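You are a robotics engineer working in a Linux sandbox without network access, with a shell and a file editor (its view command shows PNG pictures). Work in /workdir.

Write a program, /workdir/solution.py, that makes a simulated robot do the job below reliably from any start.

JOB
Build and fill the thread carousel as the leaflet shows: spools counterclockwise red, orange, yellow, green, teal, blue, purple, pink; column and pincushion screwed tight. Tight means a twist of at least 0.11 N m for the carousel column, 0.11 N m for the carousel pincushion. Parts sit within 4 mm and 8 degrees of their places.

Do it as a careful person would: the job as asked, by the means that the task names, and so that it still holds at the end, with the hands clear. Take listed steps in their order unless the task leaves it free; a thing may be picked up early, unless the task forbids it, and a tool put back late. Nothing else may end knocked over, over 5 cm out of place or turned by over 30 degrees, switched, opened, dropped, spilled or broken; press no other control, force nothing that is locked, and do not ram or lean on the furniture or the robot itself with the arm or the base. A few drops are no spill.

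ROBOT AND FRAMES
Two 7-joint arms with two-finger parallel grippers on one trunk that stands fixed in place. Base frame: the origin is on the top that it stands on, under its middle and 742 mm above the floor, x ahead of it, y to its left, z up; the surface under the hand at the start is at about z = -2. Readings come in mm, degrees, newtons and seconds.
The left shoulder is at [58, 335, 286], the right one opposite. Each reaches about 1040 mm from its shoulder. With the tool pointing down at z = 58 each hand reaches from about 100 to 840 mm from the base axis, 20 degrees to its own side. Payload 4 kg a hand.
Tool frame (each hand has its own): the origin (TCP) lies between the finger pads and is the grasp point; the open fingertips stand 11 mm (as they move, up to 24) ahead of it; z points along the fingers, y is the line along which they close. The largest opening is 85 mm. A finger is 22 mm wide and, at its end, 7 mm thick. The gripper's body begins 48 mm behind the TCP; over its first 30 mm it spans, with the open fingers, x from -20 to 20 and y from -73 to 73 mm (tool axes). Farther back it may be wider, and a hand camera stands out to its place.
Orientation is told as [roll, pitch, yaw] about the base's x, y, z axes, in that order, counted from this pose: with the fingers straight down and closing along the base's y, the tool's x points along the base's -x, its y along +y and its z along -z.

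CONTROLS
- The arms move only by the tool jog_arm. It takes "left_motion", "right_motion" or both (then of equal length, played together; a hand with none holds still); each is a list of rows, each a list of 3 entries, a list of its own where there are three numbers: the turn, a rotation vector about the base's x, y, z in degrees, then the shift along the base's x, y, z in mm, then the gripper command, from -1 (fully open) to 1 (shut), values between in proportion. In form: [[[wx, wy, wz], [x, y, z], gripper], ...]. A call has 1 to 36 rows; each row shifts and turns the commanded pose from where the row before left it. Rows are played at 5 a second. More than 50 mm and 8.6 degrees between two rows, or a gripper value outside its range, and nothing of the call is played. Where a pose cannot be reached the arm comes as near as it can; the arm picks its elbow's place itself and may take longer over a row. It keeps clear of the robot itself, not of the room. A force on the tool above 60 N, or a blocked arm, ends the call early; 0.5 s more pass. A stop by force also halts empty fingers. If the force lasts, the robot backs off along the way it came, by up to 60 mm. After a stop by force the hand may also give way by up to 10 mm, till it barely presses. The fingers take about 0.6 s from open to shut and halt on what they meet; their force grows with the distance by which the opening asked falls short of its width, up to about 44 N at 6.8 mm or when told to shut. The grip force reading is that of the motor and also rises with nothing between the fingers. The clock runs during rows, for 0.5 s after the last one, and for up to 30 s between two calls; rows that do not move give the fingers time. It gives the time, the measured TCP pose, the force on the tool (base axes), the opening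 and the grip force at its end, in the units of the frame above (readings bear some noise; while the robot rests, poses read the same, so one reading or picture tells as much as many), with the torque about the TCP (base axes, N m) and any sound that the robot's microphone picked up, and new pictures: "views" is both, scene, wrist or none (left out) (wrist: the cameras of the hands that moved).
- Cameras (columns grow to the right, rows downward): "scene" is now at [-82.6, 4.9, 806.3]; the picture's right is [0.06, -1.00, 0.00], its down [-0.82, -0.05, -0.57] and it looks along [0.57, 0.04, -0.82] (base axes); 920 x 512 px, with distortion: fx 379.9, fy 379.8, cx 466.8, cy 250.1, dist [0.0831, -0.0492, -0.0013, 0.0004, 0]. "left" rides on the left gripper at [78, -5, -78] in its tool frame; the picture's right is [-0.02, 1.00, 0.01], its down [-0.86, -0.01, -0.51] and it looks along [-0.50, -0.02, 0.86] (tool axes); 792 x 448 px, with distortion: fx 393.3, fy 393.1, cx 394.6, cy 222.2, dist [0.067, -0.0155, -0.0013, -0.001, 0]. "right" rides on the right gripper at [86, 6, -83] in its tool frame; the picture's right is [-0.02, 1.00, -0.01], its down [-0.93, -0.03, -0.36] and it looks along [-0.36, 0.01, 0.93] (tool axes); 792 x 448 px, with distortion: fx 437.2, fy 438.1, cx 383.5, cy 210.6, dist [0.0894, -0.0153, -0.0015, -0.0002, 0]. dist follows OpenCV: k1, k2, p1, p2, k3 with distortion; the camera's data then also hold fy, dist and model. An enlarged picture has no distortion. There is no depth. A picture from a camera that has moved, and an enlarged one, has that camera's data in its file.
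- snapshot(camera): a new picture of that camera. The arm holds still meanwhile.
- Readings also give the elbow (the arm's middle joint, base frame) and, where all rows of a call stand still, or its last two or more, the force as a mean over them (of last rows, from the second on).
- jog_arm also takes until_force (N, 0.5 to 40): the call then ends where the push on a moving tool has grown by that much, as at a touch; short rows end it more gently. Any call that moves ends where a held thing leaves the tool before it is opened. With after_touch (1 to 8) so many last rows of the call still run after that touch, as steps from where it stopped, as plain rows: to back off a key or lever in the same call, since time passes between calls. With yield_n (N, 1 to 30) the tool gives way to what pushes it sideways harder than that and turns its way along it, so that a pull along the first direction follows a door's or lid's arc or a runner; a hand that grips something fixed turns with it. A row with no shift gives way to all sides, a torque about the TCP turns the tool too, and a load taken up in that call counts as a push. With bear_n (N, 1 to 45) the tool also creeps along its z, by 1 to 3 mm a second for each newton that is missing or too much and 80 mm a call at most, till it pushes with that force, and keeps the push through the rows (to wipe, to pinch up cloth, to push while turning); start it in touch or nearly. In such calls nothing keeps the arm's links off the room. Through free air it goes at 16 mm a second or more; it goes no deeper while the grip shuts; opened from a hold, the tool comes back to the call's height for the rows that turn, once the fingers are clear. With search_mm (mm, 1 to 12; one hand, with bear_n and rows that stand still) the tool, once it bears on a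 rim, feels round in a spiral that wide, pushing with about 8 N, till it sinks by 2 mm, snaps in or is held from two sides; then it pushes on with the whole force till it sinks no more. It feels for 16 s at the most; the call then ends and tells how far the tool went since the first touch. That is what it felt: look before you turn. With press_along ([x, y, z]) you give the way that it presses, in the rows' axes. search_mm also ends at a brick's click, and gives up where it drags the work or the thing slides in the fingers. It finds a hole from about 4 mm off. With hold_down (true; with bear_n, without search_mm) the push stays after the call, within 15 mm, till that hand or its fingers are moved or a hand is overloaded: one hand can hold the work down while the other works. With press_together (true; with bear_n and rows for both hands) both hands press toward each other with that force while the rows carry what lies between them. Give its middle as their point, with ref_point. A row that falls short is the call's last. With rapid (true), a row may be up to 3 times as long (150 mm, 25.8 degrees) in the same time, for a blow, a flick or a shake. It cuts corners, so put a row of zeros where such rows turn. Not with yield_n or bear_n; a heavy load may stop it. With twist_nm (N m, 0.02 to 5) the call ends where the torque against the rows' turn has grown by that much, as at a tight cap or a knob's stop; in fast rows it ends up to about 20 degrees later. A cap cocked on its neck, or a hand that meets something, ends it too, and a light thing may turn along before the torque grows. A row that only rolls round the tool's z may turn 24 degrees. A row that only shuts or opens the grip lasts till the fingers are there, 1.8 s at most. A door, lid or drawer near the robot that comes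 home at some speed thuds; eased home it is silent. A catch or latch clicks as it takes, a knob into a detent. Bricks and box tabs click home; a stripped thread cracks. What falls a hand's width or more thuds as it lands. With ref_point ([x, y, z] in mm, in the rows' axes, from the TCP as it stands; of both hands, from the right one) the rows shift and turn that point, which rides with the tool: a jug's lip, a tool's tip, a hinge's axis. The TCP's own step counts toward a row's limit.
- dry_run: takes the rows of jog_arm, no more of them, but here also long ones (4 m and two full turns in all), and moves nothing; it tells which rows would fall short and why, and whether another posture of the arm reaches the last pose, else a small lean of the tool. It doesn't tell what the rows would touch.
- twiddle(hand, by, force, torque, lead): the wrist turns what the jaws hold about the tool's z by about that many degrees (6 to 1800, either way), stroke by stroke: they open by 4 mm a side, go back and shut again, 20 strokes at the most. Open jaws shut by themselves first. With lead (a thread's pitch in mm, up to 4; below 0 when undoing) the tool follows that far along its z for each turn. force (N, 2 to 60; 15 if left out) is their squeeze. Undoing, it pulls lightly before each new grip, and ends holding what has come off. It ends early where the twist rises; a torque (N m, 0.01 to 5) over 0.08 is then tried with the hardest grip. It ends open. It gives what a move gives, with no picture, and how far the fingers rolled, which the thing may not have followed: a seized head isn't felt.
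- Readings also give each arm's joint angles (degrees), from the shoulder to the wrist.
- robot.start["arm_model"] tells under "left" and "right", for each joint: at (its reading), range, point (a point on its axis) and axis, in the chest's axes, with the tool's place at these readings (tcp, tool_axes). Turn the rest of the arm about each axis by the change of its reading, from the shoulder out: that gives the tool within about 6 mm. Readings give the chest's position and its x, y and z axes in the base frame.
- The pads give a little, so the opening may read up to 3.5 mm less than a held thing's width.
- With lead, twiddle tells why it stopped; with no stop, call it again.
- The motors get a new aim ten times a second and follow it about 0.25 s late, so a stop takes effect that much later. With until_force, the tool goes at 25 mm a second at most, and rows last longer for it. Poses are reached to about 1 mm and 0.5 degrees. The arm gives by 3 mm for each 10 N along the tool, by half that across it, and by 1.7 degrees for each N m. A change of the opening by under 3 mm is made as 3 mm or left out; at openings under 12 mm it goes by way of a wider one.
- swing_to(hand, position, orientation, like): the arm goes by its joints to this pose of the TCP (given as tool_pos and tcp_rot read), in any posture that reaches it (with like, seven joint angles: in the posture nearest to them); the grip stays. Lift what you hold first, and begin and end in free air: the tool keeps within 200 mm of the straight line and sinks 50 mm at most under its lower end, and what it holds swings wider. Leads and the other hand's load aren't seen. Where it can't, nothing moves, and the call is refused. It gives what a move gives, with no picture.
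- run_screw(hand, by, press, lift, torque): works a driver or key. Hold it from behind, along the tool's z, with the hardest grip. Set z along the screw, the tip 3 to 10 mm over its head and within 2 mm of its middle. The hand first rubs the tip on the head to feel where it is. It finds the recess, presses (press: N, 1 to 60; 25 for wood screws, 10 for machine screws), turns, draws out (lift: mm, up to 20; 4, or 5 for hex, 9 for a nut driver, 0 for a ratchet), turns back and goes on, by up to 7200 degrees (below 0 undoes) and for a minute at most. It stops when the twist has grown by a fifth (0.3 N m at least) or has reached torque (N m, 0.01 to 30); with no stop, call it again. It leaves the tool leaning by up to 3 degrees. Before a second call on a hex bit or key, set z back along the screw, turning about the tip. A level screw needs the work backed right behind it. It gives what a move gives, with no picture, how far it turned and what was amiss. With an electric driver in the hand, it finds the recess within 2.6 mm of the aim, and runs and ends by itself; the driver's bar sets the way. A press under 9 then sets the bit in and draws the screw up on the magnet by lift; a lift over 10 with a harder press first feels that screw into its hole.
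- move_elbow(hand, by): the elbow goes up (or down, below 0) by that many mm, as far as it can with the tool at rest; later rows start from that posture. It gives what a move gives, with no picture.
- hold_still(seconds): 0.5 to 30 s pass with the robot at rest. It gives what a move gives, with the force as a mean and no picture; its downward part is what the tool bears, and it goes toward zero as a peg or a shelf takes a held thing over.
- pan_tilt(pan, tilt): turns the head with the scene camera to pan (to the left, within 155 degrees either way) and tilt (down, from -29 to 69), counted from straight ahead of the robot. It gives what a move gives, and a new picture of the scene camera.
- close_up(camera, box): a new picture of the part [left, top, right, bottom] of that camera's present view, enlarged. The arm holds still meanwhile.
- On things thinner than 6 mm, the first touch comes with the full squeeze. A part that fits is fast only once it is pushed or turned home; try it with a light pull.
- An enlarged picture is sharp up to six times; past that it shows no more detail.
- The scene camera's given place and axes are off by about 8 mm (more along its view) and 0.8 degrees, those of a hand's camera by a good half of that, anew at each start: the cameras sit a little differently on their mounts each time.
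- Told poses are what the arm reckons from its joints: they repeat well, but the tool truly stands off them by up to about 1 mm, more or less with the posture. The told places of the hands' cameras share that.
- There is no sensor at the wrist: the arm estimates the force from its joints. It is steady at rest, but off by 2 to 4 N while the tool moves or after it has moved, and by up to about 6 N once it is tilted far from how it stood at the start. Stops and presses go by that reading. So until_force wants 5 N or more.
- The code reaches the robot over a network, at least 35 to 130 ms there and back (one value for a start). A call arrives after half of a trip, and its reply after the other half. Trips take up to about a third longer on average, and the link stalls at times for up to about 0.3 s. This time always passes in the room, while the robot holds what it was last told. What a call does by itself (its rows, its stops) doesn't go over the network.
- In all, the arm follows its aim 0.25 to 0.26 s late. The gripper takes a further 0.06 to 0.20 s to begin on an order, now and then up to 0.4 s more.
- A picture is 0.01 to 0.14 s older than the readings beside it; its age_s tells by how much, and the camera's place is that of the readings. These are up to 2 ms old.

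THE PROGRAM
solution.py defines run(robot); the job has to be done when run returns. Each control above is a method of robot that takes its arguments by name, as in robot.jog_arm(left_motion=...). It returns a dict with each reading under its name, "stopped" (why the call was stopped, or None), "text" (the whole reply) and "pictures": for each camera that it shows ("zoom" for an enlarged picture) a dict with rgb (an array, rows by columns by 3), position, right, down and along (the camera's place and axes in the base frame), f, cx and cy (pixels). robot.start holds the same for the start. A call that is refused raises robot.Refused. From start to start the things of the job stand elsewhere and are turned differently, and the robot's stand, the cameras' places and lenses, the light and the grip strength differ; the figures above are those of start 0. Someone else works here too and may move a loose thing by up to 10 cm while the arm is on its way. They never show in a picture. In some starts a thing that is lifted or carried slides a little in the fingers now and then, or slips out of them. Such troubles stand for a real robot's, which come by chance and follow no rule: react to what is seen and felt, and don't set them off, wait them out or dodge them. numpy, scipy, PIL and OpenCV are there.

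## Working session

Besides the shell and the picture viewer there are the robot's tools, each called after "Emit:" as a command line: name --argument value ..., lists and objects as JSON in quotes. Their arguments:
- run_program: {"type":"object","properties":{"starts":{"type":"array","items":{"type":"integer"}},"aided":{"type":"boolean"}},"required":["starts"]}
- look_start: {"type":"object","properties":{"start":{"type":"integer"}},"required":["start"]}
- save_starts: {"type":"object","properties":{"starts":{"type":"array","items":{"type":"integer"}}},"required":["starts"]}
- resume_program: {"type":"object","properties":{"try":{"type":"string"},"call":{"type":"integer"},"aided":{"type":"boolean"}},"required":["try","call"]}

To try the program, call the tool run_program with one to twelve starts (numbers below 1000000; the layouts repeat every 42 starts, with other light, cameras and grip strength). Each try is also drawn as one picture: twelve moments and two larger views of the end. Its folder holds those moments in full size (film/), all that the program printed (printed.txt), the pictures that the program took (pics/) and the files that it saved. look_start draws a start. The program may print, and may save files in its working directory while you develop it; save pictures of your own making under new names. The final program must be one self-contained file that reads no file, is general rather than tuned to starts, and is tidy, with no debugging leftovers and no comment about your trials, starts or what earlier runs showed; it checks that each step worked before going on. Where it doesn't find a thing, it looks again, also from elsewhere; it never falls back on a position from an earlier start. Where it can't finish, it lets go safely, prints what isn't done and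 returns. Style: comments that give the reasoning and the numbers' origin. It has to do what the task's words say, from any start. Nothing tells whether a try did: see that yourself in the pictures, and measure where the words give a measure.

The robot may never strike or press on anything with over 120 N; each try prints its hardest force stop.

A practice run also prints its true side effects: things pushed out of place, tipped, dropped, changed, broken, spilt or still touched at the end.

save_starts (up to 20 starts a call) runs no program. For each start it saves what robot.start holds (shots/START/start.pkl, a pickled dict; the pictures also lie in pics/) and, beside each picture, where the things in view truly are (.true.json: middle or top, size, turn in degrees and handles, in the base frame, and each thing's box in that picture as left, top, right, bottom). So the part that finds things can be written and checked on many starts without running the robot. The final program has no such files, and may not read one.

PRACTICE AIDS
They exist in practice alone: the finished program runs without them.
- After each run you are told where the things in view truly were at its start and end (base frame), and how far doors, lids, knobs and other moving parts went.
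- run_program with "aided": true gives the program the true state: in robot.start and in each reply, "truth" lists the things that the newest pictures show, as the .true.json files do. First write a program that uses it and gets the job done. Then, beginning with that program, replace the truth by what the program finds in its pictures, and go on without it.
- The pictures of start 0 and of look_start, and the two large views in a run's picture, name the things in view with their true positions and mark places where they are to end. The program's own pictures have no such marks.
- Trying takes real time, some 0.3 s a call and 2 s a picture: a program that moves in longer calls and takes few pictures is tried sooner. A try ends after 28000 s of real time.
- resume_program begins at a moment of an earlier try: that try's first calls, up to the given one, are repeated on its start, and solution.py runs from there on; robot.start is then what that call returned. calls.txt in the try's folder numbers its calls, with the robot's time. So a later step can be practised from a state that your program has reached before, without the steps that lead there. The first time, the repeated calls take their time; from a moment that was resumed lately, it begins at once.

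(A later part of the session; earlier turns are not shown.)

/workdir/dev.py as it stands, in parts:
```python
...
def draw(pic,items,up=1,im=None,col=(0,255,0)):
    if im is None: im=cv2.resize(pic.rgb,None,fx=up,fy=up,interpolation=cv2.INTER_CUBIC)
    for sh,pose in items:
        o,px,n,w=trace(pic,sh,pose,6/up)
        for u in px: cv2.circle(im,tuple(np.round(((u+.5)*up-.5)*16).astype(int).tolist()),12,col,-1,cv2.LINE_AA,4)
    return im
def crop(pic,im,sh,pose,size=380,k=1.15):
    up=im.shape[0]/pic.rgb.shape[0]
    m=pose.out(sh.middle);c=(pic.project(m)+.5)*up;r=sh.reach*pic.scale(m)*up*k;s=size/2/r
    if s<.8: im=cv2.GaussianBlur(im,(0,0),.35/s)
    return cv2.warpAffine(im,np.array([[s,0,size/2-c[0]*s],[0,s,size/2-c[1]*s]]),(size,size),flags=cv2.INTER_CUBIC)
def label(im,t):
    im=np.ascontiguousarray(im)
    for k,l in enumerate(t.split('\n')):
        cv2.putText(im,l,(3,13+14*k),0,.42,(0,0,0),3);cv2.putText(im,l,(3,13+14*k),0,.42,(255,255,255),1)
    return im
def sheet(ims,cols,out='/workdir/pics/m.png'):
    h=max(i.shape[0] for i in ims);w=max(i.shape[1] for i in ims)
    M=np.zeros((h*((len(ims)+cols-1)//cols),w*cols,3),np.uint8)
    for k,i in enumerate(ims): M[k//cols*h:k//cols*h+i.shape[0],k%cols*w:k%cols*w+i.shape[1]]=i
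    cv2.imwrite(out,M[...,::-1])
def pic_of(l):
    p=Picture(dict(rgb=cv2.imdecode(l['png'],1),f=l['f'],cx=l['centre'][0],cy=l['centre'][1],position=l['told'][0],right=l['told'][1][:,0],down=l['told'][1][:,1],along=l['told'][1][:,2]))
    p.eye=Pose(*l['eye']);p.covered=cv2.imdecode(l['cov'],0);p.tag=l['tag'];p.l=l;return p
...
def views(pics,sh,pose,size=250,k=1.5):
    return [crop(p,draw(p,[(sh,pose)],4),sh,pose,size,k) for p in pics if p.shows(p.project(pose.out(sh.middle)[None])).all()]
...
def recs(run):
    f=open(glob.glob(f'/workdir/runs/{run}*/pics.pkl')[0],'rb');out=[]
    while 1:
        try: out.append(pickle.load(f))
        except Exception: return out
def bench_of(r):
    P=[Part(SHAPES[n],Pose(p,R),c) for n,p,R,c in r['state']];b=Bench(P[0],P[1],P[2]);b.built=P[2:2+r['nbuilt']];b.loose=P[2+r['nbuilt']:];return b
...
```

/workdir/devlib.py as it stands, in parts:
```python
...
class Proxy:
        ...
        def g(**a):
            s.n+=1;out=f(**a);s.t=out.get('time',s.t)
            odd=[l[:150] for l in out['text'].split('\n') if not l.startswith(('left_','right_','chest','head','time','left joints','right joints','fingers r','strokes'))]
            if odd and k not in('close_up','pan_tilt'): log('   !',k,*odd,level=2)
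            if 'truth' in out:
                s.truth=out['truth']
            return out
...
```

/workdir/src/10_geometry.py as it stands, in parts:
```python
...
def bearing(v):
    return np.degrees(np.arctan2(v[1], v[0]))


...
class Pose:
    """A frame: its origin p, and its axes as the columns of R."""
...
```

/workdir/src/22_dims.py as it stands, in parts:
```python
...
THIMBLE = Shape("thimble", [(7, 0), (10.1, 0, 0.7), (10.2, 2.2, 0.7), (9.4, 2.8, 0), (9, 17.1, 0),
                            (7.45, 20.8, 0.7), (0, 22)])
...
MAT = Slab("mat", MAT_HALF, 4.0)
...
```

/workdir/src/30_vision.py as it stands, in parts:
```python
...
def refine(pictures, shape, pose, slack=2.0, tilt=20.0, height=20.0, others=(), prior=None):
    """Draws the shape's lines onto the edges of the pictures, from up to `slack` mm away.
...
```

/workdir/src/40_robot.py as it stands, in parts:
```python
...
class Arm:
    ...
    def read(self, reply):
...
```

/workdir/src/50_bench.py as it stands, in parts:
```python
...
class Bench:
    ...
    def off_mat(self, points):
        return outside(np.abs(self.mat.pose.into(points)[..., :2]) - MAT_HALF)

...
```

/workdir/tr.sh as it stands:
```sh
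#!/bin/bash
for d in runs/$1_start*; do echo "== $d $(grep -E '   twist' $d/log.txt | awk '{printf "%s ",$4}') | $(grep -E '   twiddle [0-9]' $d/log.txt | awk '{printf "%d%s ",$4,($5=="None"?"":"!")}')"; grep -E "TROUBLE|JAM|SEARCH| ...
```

Emit:
run_program --starts '[17,0,3,6,10,11,12,13,15,18,19,7]' --aided true

```text
start 17: the program ran to its end; ended at 1067 s after 504 calls; force stops 0; side effects: none; picture: runs/023_start17/film.png
truly, at the start (base frame, mm): carousel base middle [628.0, 32.0, 47.0], turned -167.0 degrees; bearing ring middle [634.0, -341.0, 15.0], turned -60.0 degrees; large turntable middle [470.0, -218.0, 29.0], turned -83.0 degrees; carousel spool middle [418.0, 190.0, 31.0], turned 4.0 degrees; carousel spool middle [420.0, 257.0, 31.0], turned -133.0 degrees; carousel spool middle [643.0, 216.0, 31.0], turned -12.0 degrees; carousel spool middle [600.0, 398.0, 31.0], turned -32.0 degrees; carousel spool middle [649.0, 399.0, 31.0], turned -122.0 degrees; carousel spool middle [616.0, 321.0, 31.0], turned 113.0 degrees; carousel spool middle [415.0, 125.0, 31.0], turned 53.0 degrees; carousel spool middle [621.0, 157.0, 31.0], turned -48.0 degrees; small turntable middle [429.0, 375.0, 23.0], turned 177.0 degrees; carousel bobbin middle [584.0, -347.0, 15.0], turned -21.0 degrees; carousel thimble middle [481.0, -102.0, 20.0], turned 98.0 degrees; carousel bobbin middle [401.0, -120.0, 15.0], turned 64.0 degrees; carousel thimble middle [644.0, -241.0, 20.0], turned -62.0 degrees
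truly, at the end (base frame, mm): carousel base middle [627.0, 33.0, 47.0], turned -174.0 degrees; bearing ring middle [628.0, 33.0, 35.0], turned -16.0 degrees; large turntable middle [628.0, 32.0, 61.0], turned -38.0 degrees; carousel spool middle [669.0, 86.0, 72.0], turned 36.0 degrees; carousel spool middle [619.0, 99.0, 72.0], turned -110.0 degrees; carousel spool middle [574.0, 74.0, 72.0], turned 11.0 degrees; carousel spool middle [560.0, 24.0, 72.0], turned -9.0 degrees; carousel spool middle [586.0, -21.0, 72.0], turned -148.0 degrees; carousel spool middle [636.0, -35.0, 72.0], turned 115.0 degrees; carousel spool middle [681.0, -10.0, 72.0], turned 75.0 degrees; carousel spool middle [696.0, 41.0, 72.0], turned -64.0 degrees; small turntable middle [627.0, 32.0, 136.0], turned 134.0 degrees; carousel bobbin middle [615.0, -10.0, 136.0], turned 22.0 degrees; carousel thimble middle [640.0, 74.0, 141.0], turned 42.0 degrees; carousel bobbin middle [597.0, 63.0, 136.0], turned 72.0 degrees; carousel thimble middle [658.0, 1.0, 141.0], turned 61.0 degrees
[504] END 20 of 20

start 0: the program ran to its end; ended at 1337 s after 738 calls; force stops 0; side effects: none; picture: runs/023_start0/film.png
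truly, at the start (base frame, mm): carousel base middle [407.0, -19.0, 46.0], turned 122.0 degrees; bearing ring middle [630.0, -262.0, 11.0], turned -20.0 degrees; large turntable middle [444.0, -276.0, 28.0], turned -177.0 degrees; carousel spool middle [597.0, 48.0, 30.0], turned 64.0 degrees; carousel spool middle [560.0, 210.0, 30.0], turned -107.0 degrees; carousel spool middle [438.0, 265.0, 30.0], turned 94.0 degrees; carousel spool middle [347.0, 265.0, 30.0], turned -146.0 degrees; carousel spool middle [585.0, 371.0, 30.0], turned -50.0 degrees; carousel spool middle [631.0, 324.0, 13.0], turned -93.0 degrees; carousel spool middle [310.0, 160.0, 30.0], turned -163.0 degrees; carousel spool middle [536.0, 276.0, 30.0], turned 98.0 degrees; small turntable middle [386.0, 362.0, 22.0], turned 81.0 degrees; carousel bobbin middle [595.0, -217.0, 14.0], turned -145.0 degrees; carousel thimble middle [584.0, -4.0, 19.0], turned -95.0 degrees; carousel bobbin middle [366.0, -167.0, 14.0], turned 46.0 degrees; carousel thimble middle [613.0, 98.0, 9.0], turned 166.0 degrees
truly, at the end (base frame, mm): carousel base middle [407.0, -19.0, 46.0], turned 122.0 degrees; large turntable middle [408.0, -19.0, 60.0], turned -145.0 degrees; carousel spool middle [420.0, 47.0, 71.0], turned 85.0 degrees; carousel spool middle [369.0, 37.0, 71.0], turned -117.0 degrees; carousel spool middle [341.0, -7.0, 71.0], turned 27.0 degrees; carousel spool middle [352.0, -58.0, 71.0], turned 173.0 degrees; carousel spool middle [396.0, -86.0, 71.0], turned -101.0 degrees; carousel spool middle [446.0, -75.0, 71.0], turned -87.0 degrees; carousel spool middle [464.0, 20.0, 71.0], turned 69.0 degrees; small turntable middle [407.0, -19.0, 135.0], turned 30.0 degrees; carousel bobbin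 middle [407.0, -63.0, 135.0], turned -108.0 degrees; carousel thimble middle [407.0, 25.0, 140.0], turned -44.0 degrees; carousel bobbin middle [369.0, 3.0, 135.0], turned 66.0 degrees; carousel thimble middle [613.0, 98.0, 9.0], turned 166.0 degrees; carousel bobbin middle [445.0, 3.0, 135.0], turned 48.0 degrees; carousel thimble middle [369.0, -41.0, 140.0], turned -37.0 degrees
Stopped because the fingers met something on the way to the thimble. Not yet on the carousel: thimble, collar, pincushion.
[738] END 17 of 20

start 3: the program ran to its end; ended at 1344 s after 448 calls; force stops 0; side effects: none; picture: runs/023_start3/film.png
truly, at the start (base frame, mm): carousel base middle [502.0, 80.0, 44.0], turned -99.0 degrees; bearing ring middle [660.0, -192.0, 10.0], turned -117.0 degrees; large turntable middle [440.0, -182.0, 27.0], turned 49.0 degrees; carousel spool middle [512.0, 298.0, 29.0], turned -4.0 degrees; carousel spool middle [594.0, 412.0, 29.0], turned -49.0 degrees; carousel spool middle [572.0, 222.0, 29.0], turned -115.0 degrees; carousel spool middle [505.0, 457.0, 29.0], turned -141.0 degrees; carousel spool middle [356.0, 253.0, 29.0], turned 2.0 degrees; carousel spool middle [568.0, 355.0, 29.0], turned 170.0 degrees; carousel spool middle [578.0, 454.0, 29.0], turned 130.0 degrees; carousel spool middle [440.0, 324.0, 29.0], turned -56.0 degrees; small turntable middle [400.0, 422.0, 21.0], turned 18.0 degrees; carousel bobbin middle [344.0, -11.0, 8.0], turned 38.0 degrees; carousel thimble middle [430.0, 206.0, 18.0], turned -112.0 degrees; carousel bobbin middle [548.0, -85.0, 13.0], turned -153.0 degrees; carousel thimble middle [383.0, 306.0, 18.0], turned 3.0 degrees
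truly, at the end (base frame, mm): carousel base middle [502.0, 80.0, 44.0], turned -99.0 degrees; bearing ring middle [489.0, 59.0, 33.0], turned 15.0 degrees; large turntable middle [440.0, -182.0, 27.0], turned 49.0 degrees; carousel spool middle [512.0, 298.0, 29.0], turned -4.0 degrees; carousel spool middle [594.0, 412.0, 29.0], turned -49.0 degrees; carousel spool middle [572.0, 222.0, 29.0], turned -115.0 degrees; carousel spool middle [505.0, 457.0, 29.0], turned -141.0 degrees; carousel spool middle [356.0, 253.0, 29.0], turned 2.0 degrees; carousel spool middle [568.0, 355.0, 29.0], turned 170.0 degrees; carousel spool middle [578.0, 454.0, 29.0], turned 130.0 degrees; carousel spool middle [440.0, 324.0, 29.0], turned -56.0 degrees; small turntable middle [400.0, 422.0, 21.0], turned 18.0 degrees; carousel bobbin middle [344.0, -11.0, 8.0], turned 38.0 degrees; carousel thimble middle [430.0, 206.0, 18.0], turned -112.0 degrees; carousel bobbin middle [548.0, -85.0, 13.0], turned -153.0 degrees; carousel thimble middle [383.0, 306.0, 18.0], turned 3.0 degrees
Stopped because no bearing ring is in view. Not yet on the carousel: bearing ring, large turntable, red spool, orange spool, yellow spool, green spool, teal spool, blue spool, purple spool, pink spool, column, small turntable, bobbin, bobbin, bobbin, thimble, thimble, thimble, collar, pincushion.
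[448] END 0 of 20

start 6: the program ran to its end; ended at 1075 s after 508 calls; force stops 0; side effects: none; picture: runs/023_start6/film.png
truly, at the start (base frame, mm): carousel base middle [446.0, -5.0, 42.0], turned -79.0 degrees; bearing ring middle [652.0, -308.0, 11.0], turned 154.0 degrees; large turntable middle [447.0, -322.0, 25.0], turned 81.0 degrees; carousel spool middle [598.0, 129.0, 27.0], turned 90.0 degrees; carousel spool middle [512.0, 135.0, 27.0], turned 142.0 degrees; carousel spool middle [604.0, 322.0, 27.0], turned 73.0 degrees; carousel spool middle [462.0, 159.0, 27.0], turned -176.0 degrees; carousel spool middle [626.0, 34.0, 27.0], turned -60.0 degrees; carousel spool middle [575.0, 185.0, 27.0], turned -161.0 degrees; carousel spool middle [506.0, 189.0, 27.0], turned -135.0 degrees; carousel spool middle [547.0, 283.0, 27.0], turned 112.0 degrees; small turntable middle [383.0, 299.0, 19.0], turned 38.0 degrees; carousel bobbin middle [440.0, 98.0, 11.0], turned 155.0 degrees; carousel thimble middle [612.0, -40.0, 16.0], turned 3.0 degrees; carousel bobbin middle [490.0, -180.0, 11.0], turned 144.0 degrees; carousel thimble middle [465.0, 360.0, 16.0], turned 173.0 degrees
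truly, at the end (base frame, mm): carousel base middle [447.0, -4.0, 42.0], turned -81.0 degrees; large turntable middle [446.0, -5.0, 57.0], turned 109.0 degrees; carousel spool middle [510.0, 18.0, 68.0], turned 72.0 degrees; carousel spool middle [476.0, 57.0, 68.0], turned 130.0 degrees; carousel spool middle [424.0, 60.0, 68.0], turned 28.0 degrees; carousel spool middle [385.0, 25.0, 68.0], turned -170.0 degrees; carousel spool middle [382.0, -27.0, 68.0], turned -84.0 degrees; carousel spool middle [416.0, -66.0, 68.0], turned 167.0 degrees; carousel spool middle [469.0, -69.0, 68.0], turned -157.0 degrees; carousel spool middle [507.0, -34.0, 68.0], turned 20.0 degrees; small turntable middle [447.0, -4.0, 132.0], turned -2.0 degrees; carousel bobbin middle [424.0, -42.0, 132.0], turned 153.0 degrees; carousel thimble middle [403.0, -3.0, 137.0], turned -30.0 degrees; carousel bobbin middle [426.0, 34.0, 132.0], turned 91.0 degrees; carousel thimble middle [467.0, -43.0, 137.0], turned 111.0 degrees; carousel bobbin middle [490.0, -6.0, 132.0], turned 101.0 degrees
[508] END 20 of 20

start 10: the program ran to its end; ended at 1149 s after 535 calls; force stops 0; side effects: none; picture: runs/023_start10/film.png
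truly, at the start (base frame, mm): carousel base middle [586.0, 58.0, 42.0], turned -10.0 degrees; bearing ring middle [536.0, -153.0, 11.0], turned -123.0 degrees; large turntable middle [419.0, -273.0, 25.0], turned -126.0 degrees; carousel spool middle [508.0, 227.0, 27.0], turned 61.0 degrees; carousel spool middle [608.0, 197.0, 27.0], turned -151.0 degrees; carousel spool middle [623.0, 376.0, 27.0], turned 155.0 degrees; carousel spool middle [527.0, 289.0, 27.0], turned 133.0 degrees; carousel spool middle [686.0, 408.0, 9.0], turned -64.0 degrees; carousel spool middle [587.0, 286.0, 27.0], turned 166.0 degrees; carousel spool middle [358.0, 245.0, 27.0], turned 94.0 degrees; carousel spool middle [496.0, 169.0, 27.0], turned 29.0 degrees; small turntable middle [364.0, 384.0, 19.0], turned -18.0 degrees; carousel bobbin middle [357.0, 137.0, 11.0], turned 78.0 degrees; carousel thimble middle [369.0, 65.0, 16.0], turned -134.0 degrees; carousel bobbin middle [411.0, -113.0, 11.0], turned -142.0 degrees; carousel thimble middle [371.0, -29.0, 16.0], turned 103.0 degrees
truly, at the end (base frame, mm): carousel base middle [585.0, 59.0, 42.0], turned -13.0 degrees; large turntable middle [585.0, 58.0, 57.0], turned -104.0 degrees; carousel spool middle [643.0, 93.0, 68.0], turned 50.0 degrees; carousel spool middle [602.0, 124.0, 68.0], turned -154.0 degrees; carousel spool middle [550.0, 116.0, 68.0], turned 123.0 degrees; carousel spool middle [519.0, 75.0, 68.0], turned 151.0 degrees; carousel spool middle [527.0, 24.0, 68.0], turned 92.0 degrees; carousel spool middle [568.0, -8.0, 68.0], turned 134.0 degrees; carousel spool middle [620.0, 0.0, 68.0], turned 81.0 degrees; carousel spool middle [651.0, 42.0, 68.0], turned -33.0 degrees; small turntable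 middle [585.0, 59.0, 132.0], turned -50.0 degrees; carousel bobbin middle [613.0, 25.0, 132.0], turned 94.0 degrees; carousel thimble middle [570.0, 18.0, 137.0], turned 152.0 degrees; carousel bobbin middle [542.0, 51.0, 132.0], turned -115.0 degrees; carousel thimble middle [557.0, 92.0, 137.0], turned 99.0 degrees; carousel bobbin middle [601.0, 100.0, 132.0], turned -2.0 degrees
[535] END 20 of 20

start 11: the program ran to its end; ended at 1211 s after 579 calls; force stops 0; side effects: none; picture: runs/023_start11/film.png
truly, at the start (base frame, mm): carousel base middle [506.0, 36.0, 39.0], turned 105.0 degrees; bearing ring middle [661.0, -266.0, 7.0], turned -78.0 degrees; large turntable middle [481.0, -205.0, 21.0], turned 66.0 degrees; carousel spool middle [383.0, 138.0, 23.0], turned -88.0 degrees; carousel spool middle [645.0, 219.0, 23.0], turned 73.0 degrees; carousel spool middle [655.0, 262.0, 23.0], turned -162.0 degrees; carousel spool middle [665.0, 76.0, 23.0], turned 137.0 degrees; carousel spool middle [567.0, 156.0, 23.0], turned -74.0 degrees; carousel spool middle [519.0, 416.0, 23.0], turned -39.0 degrees; carousel spool middle [531.0, 330.0, 23.0], turned 54.0 degrees; carousel spool middle [609.0, 256.0, 23.0], turned -59.0 degrees; small turntable middle [388.0, 331.0, 15.0], turned -7.0 degrees; carousel bobbin middle [475.0, -87.0, 7.0], turned 24.0 degrees; carousel thimble middle [376.0, 196.0, 12.0], turned 93.0 degrees; carousel bobbin middle [659.0, -67.0, 7.0], turned -160.0 degrees; carousel thimble middle [605.0, 326.0, 12.0], turned -178.0 degrees
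truly, at the end (base frame, mm): carousel base middle [506.0, 35.0, 39.0], turned 102.0 degrees; large turntable middle [506.0, 35.0, 53.0], turned 84.0 degrees; carousel spool middle [559.0, 77.0, 64.0], turned -91.0 degrees; carousel spool middle [514.0, 103.0, 64.0], turned 70.0 degrees; carousel spool middle [464.0, 88.0, 64.0], turned 176.0 degrees; carousel spool middle [438.0, 43.0, 64.0], turned 85.0 degrees; carousel spool middle [453.0, -8.0, 64.0], turned -136.0 degrees; carousel spool middle [499.0, -32.0, 64.0], turned -95.0 degrees; carousel spool middle [573.0, 28.0, 64.0], turned 31.0 degrees; carousel spool middle [549.0, -18.0, 64.0], turned -81.0 degrees; small turntable middle [506.0, 35.0, 128.0], turned -43.0 degrees; carousel bobbin middle [464.0, 23.0, 128.0], turned 22.0 degrees; carousel thimble middle [474.0, 65.0, 133.0], turned -8.0 degrees; carousel bobbin middle [538.0, 5.0, 128.0], turned 158.0 degrees; carousel thimble middle [496.0, -8.0, 133.0], turned 76.0 degrees; carousel bobbin middle [516.0, 78.0, 128.0], turned -68.0 degrees
[579] END 20 of 20

start 12: the program ran to its end; ended at 1388 s after 661 calls; force stops 0; side effects: none; picture: runs/023_start12/film.png
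truly, at the start (base frame, mm): carousel base middle [462.0, -50.0, 42.0], turned 91.0 degrees; bearing ring middle [607.0, -300.0, 8.0], turned -15.0 degrees; large turntable middle [412.0, -294.0, 25.0], turned 119.0 degrees; carousel spool middle [631.0, 151.0, 27.0], turned -160.0 degrees; carousel spool middle [607.0, 203.0, 27.0], turned 159.0 degrees; carousel spool middle [631.0, 43.0, 27.0], turned 119.0 degrees; carousel spool middle [521.0, 134.0, 27.0], turned 51.0 degrees; carousel spool middle [588.0, 319.0, 27.0], turned -164.0 degrees; carousel spool middle [622.0, -37.0, 27.0], turned -136.0 degrees; carousel spool middle [424.0, 63.0, 27.0], turned -28.0 degrees; carousel spool middle [633.0, 260.0, 27.0], turned -34.0 degrees; small turntable middle [463.0, 287.0, 19.0], turned 145.0 degrees; carousel bobbin middle [592.0, 74.0, 11.0], turned 103.0 degrees; carousel thimble middle [373.0, 55.0, 16.0], turned 22.0 degrees; carousel bobbin middle [474.0, -182.0, 11.0], turned 96.0 degrees; carousel thimble middle [404.0, -171.0, 16.0], turned -16.0 degrees
truly, at the end (base frame, mm): carousel base middle [462.0, -50.0, 42.0], turned 88.0 degrees; bearing ring middle [462.0, -51.0, 31.0], turned 109.0 degrees; large turntable middle [462.0, -51.0, 57.0], turned 145.0 degrees; carousel spool middle [501.0, 5.0, 68.0], turned 176.0 degrees; carousel spool middle [450.0, 16.0, 68.0], turned 126.0 degrees; carousel spool middle [406.0, -12.0, 68.0], turned 145.0 degrees; carousel spool middle [395.0, -62.0, 68.0], turned 8.0 degrees; carousel spool middle [423.0, -106.0, 68.0], turned -18.0 degrees; carousel spool middle [473.0, -118.0, 68.0], turned -161.0 degrees; carousel spool middle [518.0, -90.0, 68.0], turned 19.0 degrees; carousel spool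 middle [528.0, -39.0, 68.0], turned -87.0 degrees; small turntable middle [462.0, -51.0, 132.0], turned 107.0 degrees; carousel bobbin middle [450.0, -9.0, 132.0], turned 90.0 degrees; carousel thimble middle [493.0, -19.0, 137.0], turned 8.0 degrees; carousel bobbin middle [432.0, -83.0, 132.0], turned 100.0 degrees; carousel thimble middle [420.0, -41.0, 137.0], turned -55.0 degrees
[661] END 20 of 20

start 13: the program ran to its end; ended at 1245 s after 579 calls; force stops 0; side effects: none; picture: runs/023_start13/film.png
truly, at the start (base frame, mm): carousel base middle [453.0, -12.0, 42.0], turned 177.0 degrees; bearing ring middle [620.0, -389.0, 11.0], turned -140.0 degrees; large turntable middle [438.0, -334.0, 25.0], turned -42.0 degrees; carousel spool middle [564.0, 227.0, 27.0], turned 55.0 degrees; carousel spool middle [625.0, 10.0, 27.0], turned -64.0 degrees; carousel spool middle [609.0, 316.0, 27.0], turned -85.0 degrees; carousel spool middle [668.0, 49.0, 10.0], turned 91.0 degrees; carousel spool middle [608.0, 219.0, 27.0], turned -128.0 degrees; carousel spool middle [480.0, 166.0, 27.0], turned 1.0 degrees; carousel spool middle [549.0, 122.0, 27.0], turned -139.0 degrees; carousel spool middle [620.0, -174.0, 27.0], turned -125.0 degrees; small turntable middle [422.0, 240.0, 19.0], turned 57.0 degrees; carousel bobbin middle [576.0, -406.0, 11.0], turned -74.0 degrees; carousel thimble middle [370.0, 330.0, 16.0], turned 135.0 degrees; carousel bobbin middle [354.0, -150.0, 11.0], turned -104.0 degrees; carousel thimble middle [371.0, 144.0, 16.0], turned -65.0 degrees
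truly, at the end (base frame, mm): carousel base middle [456.0, -13.0, 42.0], turned 171.0 degrees; large turntable middle [456.0, -13.0, 57.0], turned -8.0 degrees; carousel spool middle [510.0, 28.0, 68.0], turned 28.0 degrees; carousel spool middle [465.0, 54.0, 68.0], turned -77.0 degrees; carousel spool middle [415.0, 41.0, 68.0], turned -105.0 degrees; carousel spool middle [389.0, -4.0, 68.0], turned -169.0 degrees; carousel spool middle [402.0, -54.0, 68.0], turned -172.0 degrees; carousel spool middle [447.0, -81.0, 68.0], turned -24.0 degrees; carousel spool middle [497.0, -67.0, 68.0], turned -145.0 degrees; carousel spool middle [524.0, -22.0, 68.0], turned -74.0 degrees; small turntable middle [456.0, -13.0, 132.0], turned 32.0 degrees; carousel bobbin middle [493.0, 10.0, 132.0], turned -33.0 degrees; carousel thimble middle [494.0, -33.0, 137.0], turned 111.0 degrees; carousel bobbin middle [457.0, -56.0, 132.0], turned -72.0 degrees; carousel thimble middle [455.0, 31.0, 137.0], turned 149.0 degrees; carousel bobbin middle [417.0, 8.0, 132.0], turned 48.0 degrees
[579] END 20 of 20

start 15: the program ran to its end; ended at 1371 s after 681 calls; force stops 0; side effects: none; picture: runs/023_start15/film.png
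truly, at the start (base frame, mm): carousel base middle [435.0, 54.0, 40.0], turned -122.0 degrees; bearing ring middle [616.0, -283.0, 8.0], turned 88.0 degrees; large turntable middle [445.0, -271.0, 22.0], turned -61.0 degrees; carousel spool middle [612.0, -25.0, 24.0], turned -68.0 degrees; carousel spool middle [563.0, 273.0, 24.0], turned 0.0 degrees; carousel spool middle [535.0, 341.0, 24.0], turned -180.0 degrees; carousel spool middle [643.0, 158.0, 7.0], turned 101.0 degrees; carousel spool middle [331.0, 245.0, 24.0], turned -149.0 degrees; carousel spool middle [395.0, 280.0, 24.0], turned -132.0 degrees; carousel spool middle [342.0, 138.0, 24.0], turned 16.0 degrees; carousel spool middle [436.0, 182.0, 24.0], turned -164.0 degrees; small turntable middle [396.0, 384.0, 16.0], turned 4.0 degrees; carousel bobbin middle [508.0, 143.0, 8.0], turned 100.0 degrees; carousel thimble middle [434.0, -132.0, 13.0], turned 66.0 degrees; carousel bobbin middle [524.0, -148.0, 8.0], turned 13.0 degrees; carousel thimble middle [383.0, 244.0, 13.0], turned 162.0 degrees
truly, at the end (base frame, mm): carousel base middle [435.0, 54.0, 40.0], turned -122.0 degrees; large turntable middle [435.0, 53.0, 54.0], turned -21.0 degrees; carousel spool middle [460.0, 117.0, 65.0], turned -49.0 degrees; carousel spool middle [408.0, 116.0, 65.0], turned -32.0 degrees; carousel spool middle [372.0, 78.0, 65.0], turned 88.0 degrees; carousel spool middle [373.0, 26.0, 65.0], turned 141.0 degrees; carousel spool middle [410.0, -10.0, 65.0], turned 141.0 degrees; carousel spool middle [462.0, -9.0, 65.0], turned -163.0 degrees; carousel spool middle [499.0, 29.0, 65.0], turned 55.0 degrees; carousel spool middle [497.0, 81.0, 65.0], turned -174.0 degrees; small turntable middle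 [434.0, 54.0, 129.0], turned -40.0 degrees; carousel bobbin middle [442.0, 97.0, 129.0], turned 111.0 degrees; carousel thimble middle [475.0, 69.0, 134.0], turned 146.0 degrees; carousel bobbin middle [394.0, 38.0, 129.0], turned 23.0 degrees; carousel thimble middle [329.0, 105.0, 11.0], turned 52.0 degrees; carousel bobbin middle [468.0, 26.0, 129.0], turned -76.0 degrees
Stopped because the thimble is not where it was. Not yet on the carousel: thimble, thimble, collar, pincushion.
[681] END 16 of 20

start 18: the program ran to its end; ended at 1426 s after 750 calls; force stops 0; side effects: none; picture: runs/023_start18/film.png
truly, at the start (base frame, mm): carousel base middle [422.0, -104.0, 42.0], turned -32.0 degrees; bearing ring middle [571.0, -425.0, 10.0], turned 105.0 degrees; large turntable middle [404.0, -381.0, 24.0], turned -28.0 degrees; carousel spool middle [361.0, 67.0, 26.0], turned 38.0 degrees; carousel spool middle [584.0, 158.0, 26.0], turned 23.0 degrees; carousel spool middle [493.0, 49.0, 26.0], turned -4.0 degrees; carousel spool middle [653.0, 223.0, 9.0], turned 97.0 degrees; carousel spool middle [530.0, 149.0, 26.0], turned 29.0 degrees; carousel spool middle [662.0, -48.0, 9.0], turned 104.0 degrees; carousel spool middle [546.0, 208.0, 26.0], turned 88.0 degrees; carousel spool middle [449.0, 139.0, 26.0], turned -52.0 degrees; small turntable middle [389.0, 289.0, 18.0], turned 82.0 degrees; carousel bobbin middle [502.0, -256.0, 10.0], turned 143.0 degrees; carousel thimble middle [626.0, 2.0, 15.0], turned -3.0 degrees; carousel bobbin middle [564.0, -245.0, 10.0], turned 7.0 degrees; carousel thimble middle [430.0, 80.0, 15.0], turned -54.0 degrees
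truly, at the end (base frame, mm): carousel base middle [422.0, -104.0, 42.0], turned -32.0 degrees; large turntable middle [423.0, -104.0, 56.0], turned 15.0 degrees; carousel spool middle [457.0, -46.0, 67.0], turned 17.0 degrees; carousel spool middle [406.0, -38.0, 67.0], turned -9.0 degrees; carousel spool middle [364.0, -70.0, 67.0], turned 26.0 degrees; carousel spool middle [357.0, -121.0, 67.0], turned -65.0 degrees; carousel spool middle [388.0, -163.0, 67.0], turned -12.0 degrees; carousel spool middle [440.0, -170.0, 67.0], turned 23.0 degrees; carousel spool middle [481.0, -139.0, 67.0], turned 8.0 degrees; carousel spool middle [489.0, -88.0, 67.0], turned -82.0 degrees; small turntable middle [422.0, -104.0, 131.0], turned 33.0 degrees; carousel bobbin middle [459.0, -80.0, 131.0], turned 163.0 degrees; carousel thimble middle [675.0, 10.0, 5.0], turned -162.0 degrees; carousel bobbin middle [383.0, -84.0, 131.0], turned 8.0 degrees; carousel thimble middle [385.0, -128.0, 136.0], turned -74.0 degrees; carousel bobbin middle [425.0, -147.0, 131.0], turned 100.0 degrees
Stopped because the thimble is not where it was. Not yet on the carousel: thimble, collar, pincushion.
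[750] END 17 of 20

start 19: the program ran to its end; ended at 1222 s after 591 calls; force stops 0; side effects: none; picture: runs/023_start19/film.png
truly, at the start (base frame, mm): carousel base middle [492.0, 0.0, 45.0], turned 99.0 degrees; bearing ring middle [644.0, -326.0, 14.0], turned -158.0 degrees; large turntable middle [495.0, -293.0, 28.0], turned -68.0 degrees; carousel spool middle [624.0, 260.0, 30.0], turned 40.0 degrees; carousel spool middle [514.0, 152.0, 30.0], turned 58.0 degrees; carousel spool middle [632.0, 143.0, 30.0], turned -172.0 degrees; carousel spool middle [355.0, 112.0, 30.0], turned 16.0 degrees; carousel spool middle [471.0, 222.0, 30.0], turned 17.0 degrees; carousel spool middle [613.0, 196.0, 30.0], turned -41.0 degrees; carousel spool middle [642.0, 80.0, 30.0], turned 90.0 degrees; carousel spool middle [573.0, 350.0, 30.0], turned 60.0 degrees; small turntable middle [388.0, 387.0, 22.0], turned 5.0 degrees; carousel bobbin middle [667.0, -246.0, 14.0], turned -177.0 degrees; carousel thimble middle [532.0, -120.0, 19.0], turned 85.0 degrees; carousel bobbin middle [415.0, 176.0, 14.0], turned -92.0 degrees; carousel thimble middle [515.0, 244.0, 19.0], turned 126.0 degrees
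truly, at the end (base frame, mm): carousel base middle [492.0, 0.0, 45.0], turned 98.0 degrees; bearing ring middle [492.0, -1.0, 34.0], turned -118.0 degrees; large turntable middle [492.0, 0.0, 60.0], turned -37.0 degrees; carousel spool middle [534.0, 54.0, 71.0], turned 21.0 degrees; carousel spool middle [483.0, 67.0, 71.0], turned 47.0 degrees; carousel spool middle [438.0, 41.0, 71.0], turned -161.0 degrees; carousel spool middle [425.0, -9.0, 71.0], turned -16.0 degrees; carousel spool middle [451.0, -54.0, 71.0], turned -15.0 degrees; carousel spool middle [501.0, -68.0, 71.0], turned -63.0 degrees; carousel spool middle [546.0, -42.0, 71.0], turned 107.0 degrees; carousel spool middle [560.0, 9.0, 71.0], turned -1.0 degrees; small turntable middle [492.0, 0.0, 135.0], turned -41.0 degrees; carousel bobbin middle [500.0, 42.0, 135.0], turned -122.0 degrees; carousel thimble middle [459.0, 28.0, 140.0], turned 55.0 degrees; carousel bobbin middle [525.0, -29.0, 135.0], turned -104.0 degrees; carousel thimble middle [483.0, -43.0, 140.0], turned 35.0 degrees
[591] END 20 of 20

start 7: the program ran to its end; ended at 1116 s after 510 calls; force stops 0; side effects: none; picture: runs/023_start7/film.png
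truly, at the start (base frame, mm): carousel base middle [477.0, 79.0, 42.0], turned 92.0 degrees; bearing ring middle [597.0, -284.0, 10.0], turned 7.0 degrees; large turntable middle [413.0, -236.0, 24.0], turned 139.0 degrees; carousel spool middle [483.0, 336.0, 26.0], turned 58.0 degrees; carousel spool middle [514.0, 432.0, 26.0], turned 64.0 degrees; carousel spool middle [341.0, 292.0, 26.0], turned -90.0 degrees; carousel spool middle [619.0, 51.0, 26.0], turned 75.0 degrees; carousel spool middle [569.0, 274.0, 26.0], turned 31.0 degrees; carousel spool middle [487.0, 278.0, 26.0], turned 54.0 degrees; carousel spool middle [454.0, 237.0, 26.0], turned 62.0 degrees; carousel spool middle [520.0, 217.0, 26.0], turned 109.0 degrees; small turntable middle [365.0, 367.0, 18.0], turned 46.0 degrees; carousel bobbin middle [501.0, -55.0, 10.0], turned 138.0 degrees; carousel thimble middle [624.0, 95.0, 15.0], turned 113.0 degrees; carousel bobbin middle [404.0, -105.0, 10.0], turned -6.0 degrees; carousel thimble middle [452.0, 186.0, 15.0], turned -152.0 degrees
truly, at the end (base frame, mm): carousel base middle [478.0, 80.0, 42.0], turned 88.0 degrees; large turntable middle [478.0, 80.0, 56.0], turned 160.0 degrees; carousel spool middle [539.0, 108.0, 67.0], turned 24.0 degrees; carousel spool middle [501.0, 143.0, 67.0], turned 20.0 degrees; carousel spool middle [449.0, 141.0, 67.0], turned -112.0 degrees; carousel spool middle [414.0, 102.0, 67.0], turned 92.0 degrees; carousel spool middle [416.0, 50.0, 67.0], turned -13.0 degrees; carousel spool middle [454.0, 15.0, 67.0], turned -9.0 degrees; carousel spool middle [506.0, 18.0, 67.0], turned 37.0 degrees; carousel spool middle [542.0, 56.0, 67.0], turned 145.0 degrees; small turntable middle [478.0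, 80.0, 131.0], turned 8.0 degrees; carousel bobbin middle [451.0, 115.0, 131.0], turned 163.0 degrees; carousel thimble middle [505.0, 45.0, 136.0], turned 89.0 degrees; carousel bobbin middle [521.0, 86.0, 131.0], turned 21.0 degrees; carousel thimble middle [494.0, 121.0, 136.0], turned -147.0 degrees; carousel bobbin middle [462.0, 40.0, 131.0], turned 141.0 degrees
[510] END 20 of 20
```

```bash
cd /workdir; ./tr.sh 023 100 | awk '{k=$0; sub(/^\[[^]]*\] /,"",k); if(k==p){c++} else {if(c)print "   x"c+1; c=0; print}; p=k}'; grep -h "survey" runs/023_start11/log.txt | cut -c1-220
```

```text
== runs/023_start0 0.42  | 930 1612! 
[403 818s] TROUBLE the bobbin is not where it was
[495 956s] TROUBLE the fingers met something on the way to the thimble
   x8
== runs/023_start10 0.19 0.20 0.21 0.27 0.21 0.71  | 890 1572! 900 1402! 
== runs/023_start11 0.30 0.78  | 910 1412! 900 1402! 
[256 437s] TROUBLE the purple spool slipped out of the fingers
[316 548s] LAG [-0.9 -1.6 -1.9] [  7.6  55.2  19.9  95.7 -66.9  69.5 -29.4]
[317 550s] LAG [-0.8 -1.2 -2.1] [-1.1 -1.2 -7.8]
== runs/023_start12 0.38 0.76  | 920 1640! 920 1422! 
[94 192s] TROUBLE the purple spool is not where it was
[306 544s] TROUBLE the teal spool slipped out of the fingers
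== runs/023_start13 0.20 0.15 0.15 0.21 0.19 0.63  | 920 1601! 960 1421! 
[107 218s] TROUBLE the red spool is not where it was
== runs/023_start15 0.28 0.33  | 920 1422! 
[250 482s] TROUBLE the fingers met something on the way to the blue spool
[475 974s] TROUBLE the thimble slipped out of the fingers
[510 1042s] TROUBLE the thimble is not where it was
   x7
== runs/023_start17 0.19 0.21 0.12 0.17 0.19 0.64  | 890 1480! 880 1433! 
== runs/023_start18 0.34  | 930 1651! 
[448 897s] TROUBLE the thimble is not where it was
   x11
== runs/023_start19 0.24 0.20 0.21 0.27 0.24 0.70  | 910 1592! 920 1422! 
[400 796s] TROUBLE the bobbin slipped out of the fingers
== runs/023_start3  | 
[82 177s] TROUBLE the bearing ring slipped out of the fingers
[139 326s] TROUBLE no bearing ring is in view
   x7
== runs/023_start6 0.10 0.20 0.09 0.23 0.21 0.69  | 920 1613! 920 1422! 
== runs/023_start7 0.37 0.75  | 910 1590! 920 1422! 
[59 108s] survey 20 / 20 collar [ 688. -163.    3.] t31 e1.2; bobbin [659. -67.   7.] t0 e0.9 margin (np.float64(0.09), 'orange')
[286 481s] survey 12 / 12 pink spool [533. 143.  16.] t90 e1.7; collar [ 688. -163.    3.] t31 e1.3; bobbin [ 592. -302.    7.] t0 e1.0; bobbin [659. -67.   7.] t0 e0.9 margin (np.float64(-0.09), 'purple')
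```

```bash
cd /workdir && grep -A12 "^\[48[0-9].*checkpoint 17" runs/023_start0/log.txt | cut -c1-140 | head -9; grep -E "survey" runs/023_start0/log.txt | cut -c1-200 | head -3; echo; grep -E "survey|inspect thimble" runs/023_start15/log.txt | cut -c1-160 | tail -16 | head -6; echo;  grep -E "survey|thimble" runs/023_start18/log.txt | cut -c1-150 | head -30
```

```text
[486 939s] checkpoint 17
[490 949s] inspect thimble 0.60 moved [ 1.  -0.3 -0.3] tilt 0
[493 952s] pick thimble left cost 0.1 open 33 score 0.59 moved [ 0.1 -0.2  0. ]
[494 955s]    short [0.4 0.2 3.3] F [-1.3 -3.1  6. ]
[495 956s] TROUBLE the fingers met something on the way to the thimble
[495 956s] checkpoint trouble
[498 964s]    sight small turntable 0.55 pins 0.53 shift [-0.   2.   0.7] spin 0.3 tilt 0.1
[520 987s] survey 3 / 3 collar [ 637. -366.   11.] t30 e1.1 margin 0
[520 987s] checkpoint 17
[59 106s] survey 20 / 20 blue spool [632. 323.  13.] t90 e1.8; bearing ring [ 630. -262.   12.] t24 e1.5; collar [ 637. -365.   11.] t31 e1.1; bobbin [ 594. -217.   15.] t0 e0.9 margin (np.float64(-0.
[428 848s] survey 6 / 6 collar [ 637. -365.   11.] t30 e1.1 margin 0
[520 987s] survey 3 / 3 collar [ 637. -366.   11.] t30 e1.1 margin 0

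[449 934s] inspect thimble 0.48 moved [-0.3 -0.6 -0. ] tilt 0
[468 962s] inspect thimble 0.43 moved [-0.  -0.7  0. ] tilt 0
[505 1018s] survey 4 / 4 thimble [710. 413.   2.] t90 e1.0; thimble [330. 106.  10.] t90 e0.9 margin 0
[510 1042s] inspect thimble 0.27 moved [ 9.9 18.3  2.3] tilt 79
[533 1072s] survey 4 / 4 thimble [709. 413.   2.] t90 e1.0; thimble [330. 106.  10.] t90 e0.9 margin 0
[538 1096s] inspect thimble 0.26 moved [-2.2 12.6 -0.4] tilt 79

[58 104s] survey 20 / 20 pincushion [ 645. -159.   21.] t22 e1.2; blue spool [662. -49.   8.] t89 e1.8; green spool [654. 222.   9.] t90 e1.8; thimble
[429 872s] inspect thimble 0.42 moved [-0.5 -0.3 -0. ] tilt 0
[432 874s] pick thimble right cost 0.0 open 33 score 0.39 moved [-0.3 -0.6  0. ]
[448 897s] inspect thimble 0.39 moved [-0.6 -0.2 -0. ] tilt 0
[448 897s] TROUBLE the thimble is not where it was
[473 929s] survey 4 / 4 pincushion [ 645. -159.   21.] t22 e1.3; thimble [725. 288.   4.] t90 e1.2 margin 0
[475 945s] inspect thimble 0.39 moved [-0.4  0.  -0. ] tilt 0
[475 945s] TROUBLE the thimble is not where it was
[498 974s] survey 4 / 4 pincushion [ 645. -159.   21.] t22 e1.3; thimble [724. 287.   4.] t90 e1.1 margin 0
[500 990s] inspect thimble 0.38 moved [-0.7 -0.2 -0. ] tilt 0
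[500 990s] TROUBLE the thimble is not where it was
[523 1019s] survey 4 / 4 pincushion [ 645. -159.   21.] t22 e1.3; thimble [723. 287.   4.] t90 e1.0 margin 0
[525 1034s] inspect thimble 0.41 moved [-0.7 -0.4 -0. ] tilt 0
[528 1037s] pick thimble right cost 0.0 open 33 score 0.47 moved [0.  0.1 0.1]
[547 1067s] inspect thimble 0.00 moved [ -3.6 -27.6   0.7] tilt 2
[547 1067s] TROUBLE the thimble is not where it was
[571 1096s] survey 3 / 3 pincushion [ 645. -159.   21.] t22 e1.3; thimble [726. 288.   4.] t90 e1.2 margin 0
[576 1118s] inspect thimble 0.00 moved [ 6.4 12.9  0.9] tilt 2
[576 1118s] TROUBLE the thimble is not where it was
[600 1148s] survey 3 / 3 pincushion [ 645. -159.   21.] t22 e1.3; thimble [725. 287.   4.] t90 e1.2 margin 0
[605 1169s] inspect thimble 0.00 moved [ 7.6 11.   1.1] tilt 3
[605 1169s] TROUBLE the thimble is not where it was
[628 1196s] survey 3 / 3 pincushion [ 645. -159.   20.] t24 e1.3; thimble [725. 287.   4.] t90 e1.1 margin 0
[633 1218s] inspect thimble 0.22 moved [ 7.2 11.8  0.1] tilt 90
[633 1218s] TROUBLE the thimble is not where it was
[656 1245s] survey 3 / 3 pincushion [ 645. -159.   21.] t22 e1.3; thimble [724. 287.   4.] t90 e1.0 margin 0
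[661 1266s] inspect thimble 0.00 moved [-5.5 -2.3  0.7] tilt 6
[661 1266s] TROUBLE the thimble is not where it was
[685 1297s] survey 3 / 3 pincushion [ 645. -159.   21.] t22 e1.3; thimble [726. 288.   4.] t90 e1.2 margin 0
[690 1318s] inspect thimble 0.00 moved [ 6.1 12.3  0.9] tilt 4
```

```bash
cd /workdir && cat > t15.py <<'E'
exec(open('dev.py').read())
ims=[]
for run,ns in (('023_start0',[493]),('023_start15',[505,510]),('023_start18',[448,571,576])):
    for r in recs(run):
        if r['n'] in ns:
            b=bench_of(r);P=[pic_of(l) for l in r['pics']]
            if r['tag']=='survey':
                p=[q for q in b.loose if q.shape is THIMBLE and q.pose.p[0]>700][0]
                ims+=[label(i,f"{run} {r['n']} sv") for i in views(P,p.shape,p.pose,300,2.5)[1:4]]
            else:
                po=Pose(*r['fit'][1:])
                ims+=[label(crop(p,draw(p,[(THIMBLE,po)],2),THIMBLE,po,300,2.5),f"{run} {r['n']}") for p in P]
            if r['n']==493: print([t for t in r['truth'] if 'thimble' in t['name']][1],b.mat.pose.p,b.off_mat(Pose(*r['fit'][1:]).p),r['fit'][1])
sheet(ims,5)
E
timeout 300 python3 t15.py
```

```text
{'name': 'carousel thimble', 'centre': [613.0, 98.0, 9.0], 'size': [19.0, 19.0, 22.0], 'yaw': 166.0, 'tilt': 0, 'foot_top_z': [-2.0, 20.0]} [459.32  11.41   9.24] 15.772634421026822 [612.81  96.49  -1.09]
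```

View /workdir/pics/m.png

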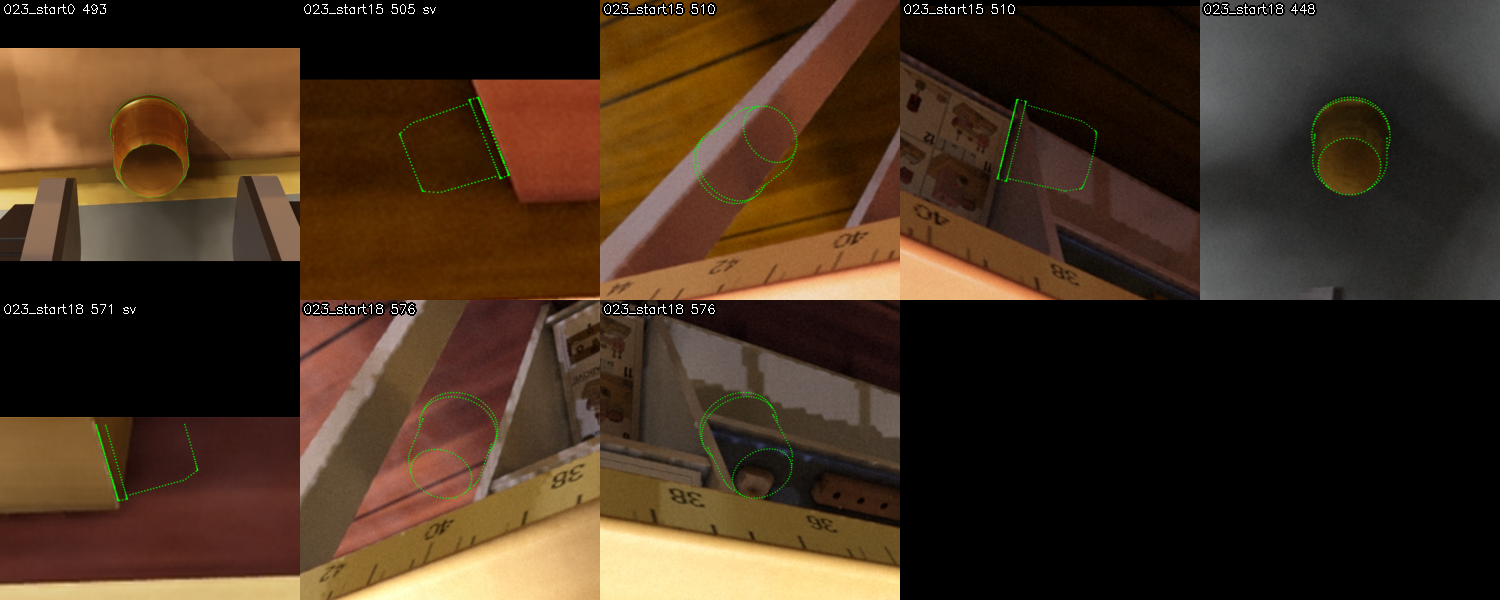

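```bash
cd /workdir && cat > t16.py <<'E'
exec(open('dev.py').read())
for s in (0,3,6,7,10,11,12,13,15,17,18,19):
    R=recs(f'023_start{s}/');r=[x for x in R if x['tag']=='survey'][0]
    b=bench_of(r);P=[pic_of(l) for l in r['pics']]
    f=refine(P[7:],MAT,b.mat.pose,2.5,.01,.01);g=refine(P[1:7],MAT,b.mat.pose,2.5,.01,.01)
    # residual per side
    print(s,round(f.score,2),f.pose.p-b.mat.pose.p,round(bearing(f.pose.R[:,0])-bearing(b.mat.pose.R[:,0]),2),round(g.score,2),g.pose.p-b.mat.pose.p)
    if s==0:
        ims=[]
        for r in R:
            if r['n'] in (490,493):
                for l in r['pics']:
                    p=pic_of(l);im=draw(p,[(MAT,b.mat.pose)]);ims.append(cv2.resize(draw(p,[(MAT,f.pose)],im=im,col=(255,0,0)),None,fx=.65,fy=.65,interpolation=cv2.INTER_AREA))
        sheet(ims,3)
E
sed -i "s#runs/{run}\*/pics.pkl#runs/{run}/pics.pkl#" dev.py; timeout 500 python3 t16.py
```

```text
0 0.31 [-0.11 -0.39 -0.  ] -0.22 0.24 [ 0.59 -0.83  0.  ]
3 0.25 [ 0.03 -1.17 -0.  ] -0.37 0.22 [ 0.49 -0.67  0.  ]
6 0.37 [-1.33 -1.09  0.  ] 0.06 0.21 [ 0.86 -1.    0.  ]
7 0.23 [-0.31 -0.07  0.  ] -0.29 0.25 [ 0.53 -0.77  0.  ]
10 0.28 [-1.46  0.64  0.  ] 0.03 0.2 [0.76 0.07 0.  ]
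11 0.27 [-1.07 -0.46  0.  ] -0.09 0.21 [ 0.72 -1.02  0.  ]
12 0.37 [-0.55 -0.51 -0.  ] -0.04 0.27 [ 1.39 -1.03  0.  ]
13 0.28 [-0.73 -0.31  0.  ] 0.07 0.23 [ 0.94 -0.52  0.  ]
15 0.3 [-0.94 -0.4  -0.  ] 0.03 0.27 [ 1.16 -1.07  0.  ]
17 0.34 [-0.9  -1.06 -0.  ] 0.05 0.26 [ 0.11 -0.62 -0.  ]
18 0.27 [-1.24 -0.1  -0.  ] 0.09 0.23 [ 0.45 -1.33 -0.  ]
19 0.23 [ 0.28 -0.46  0.  ] 0.26 0.27 [ 0.7  -0.57  0.  ]
```

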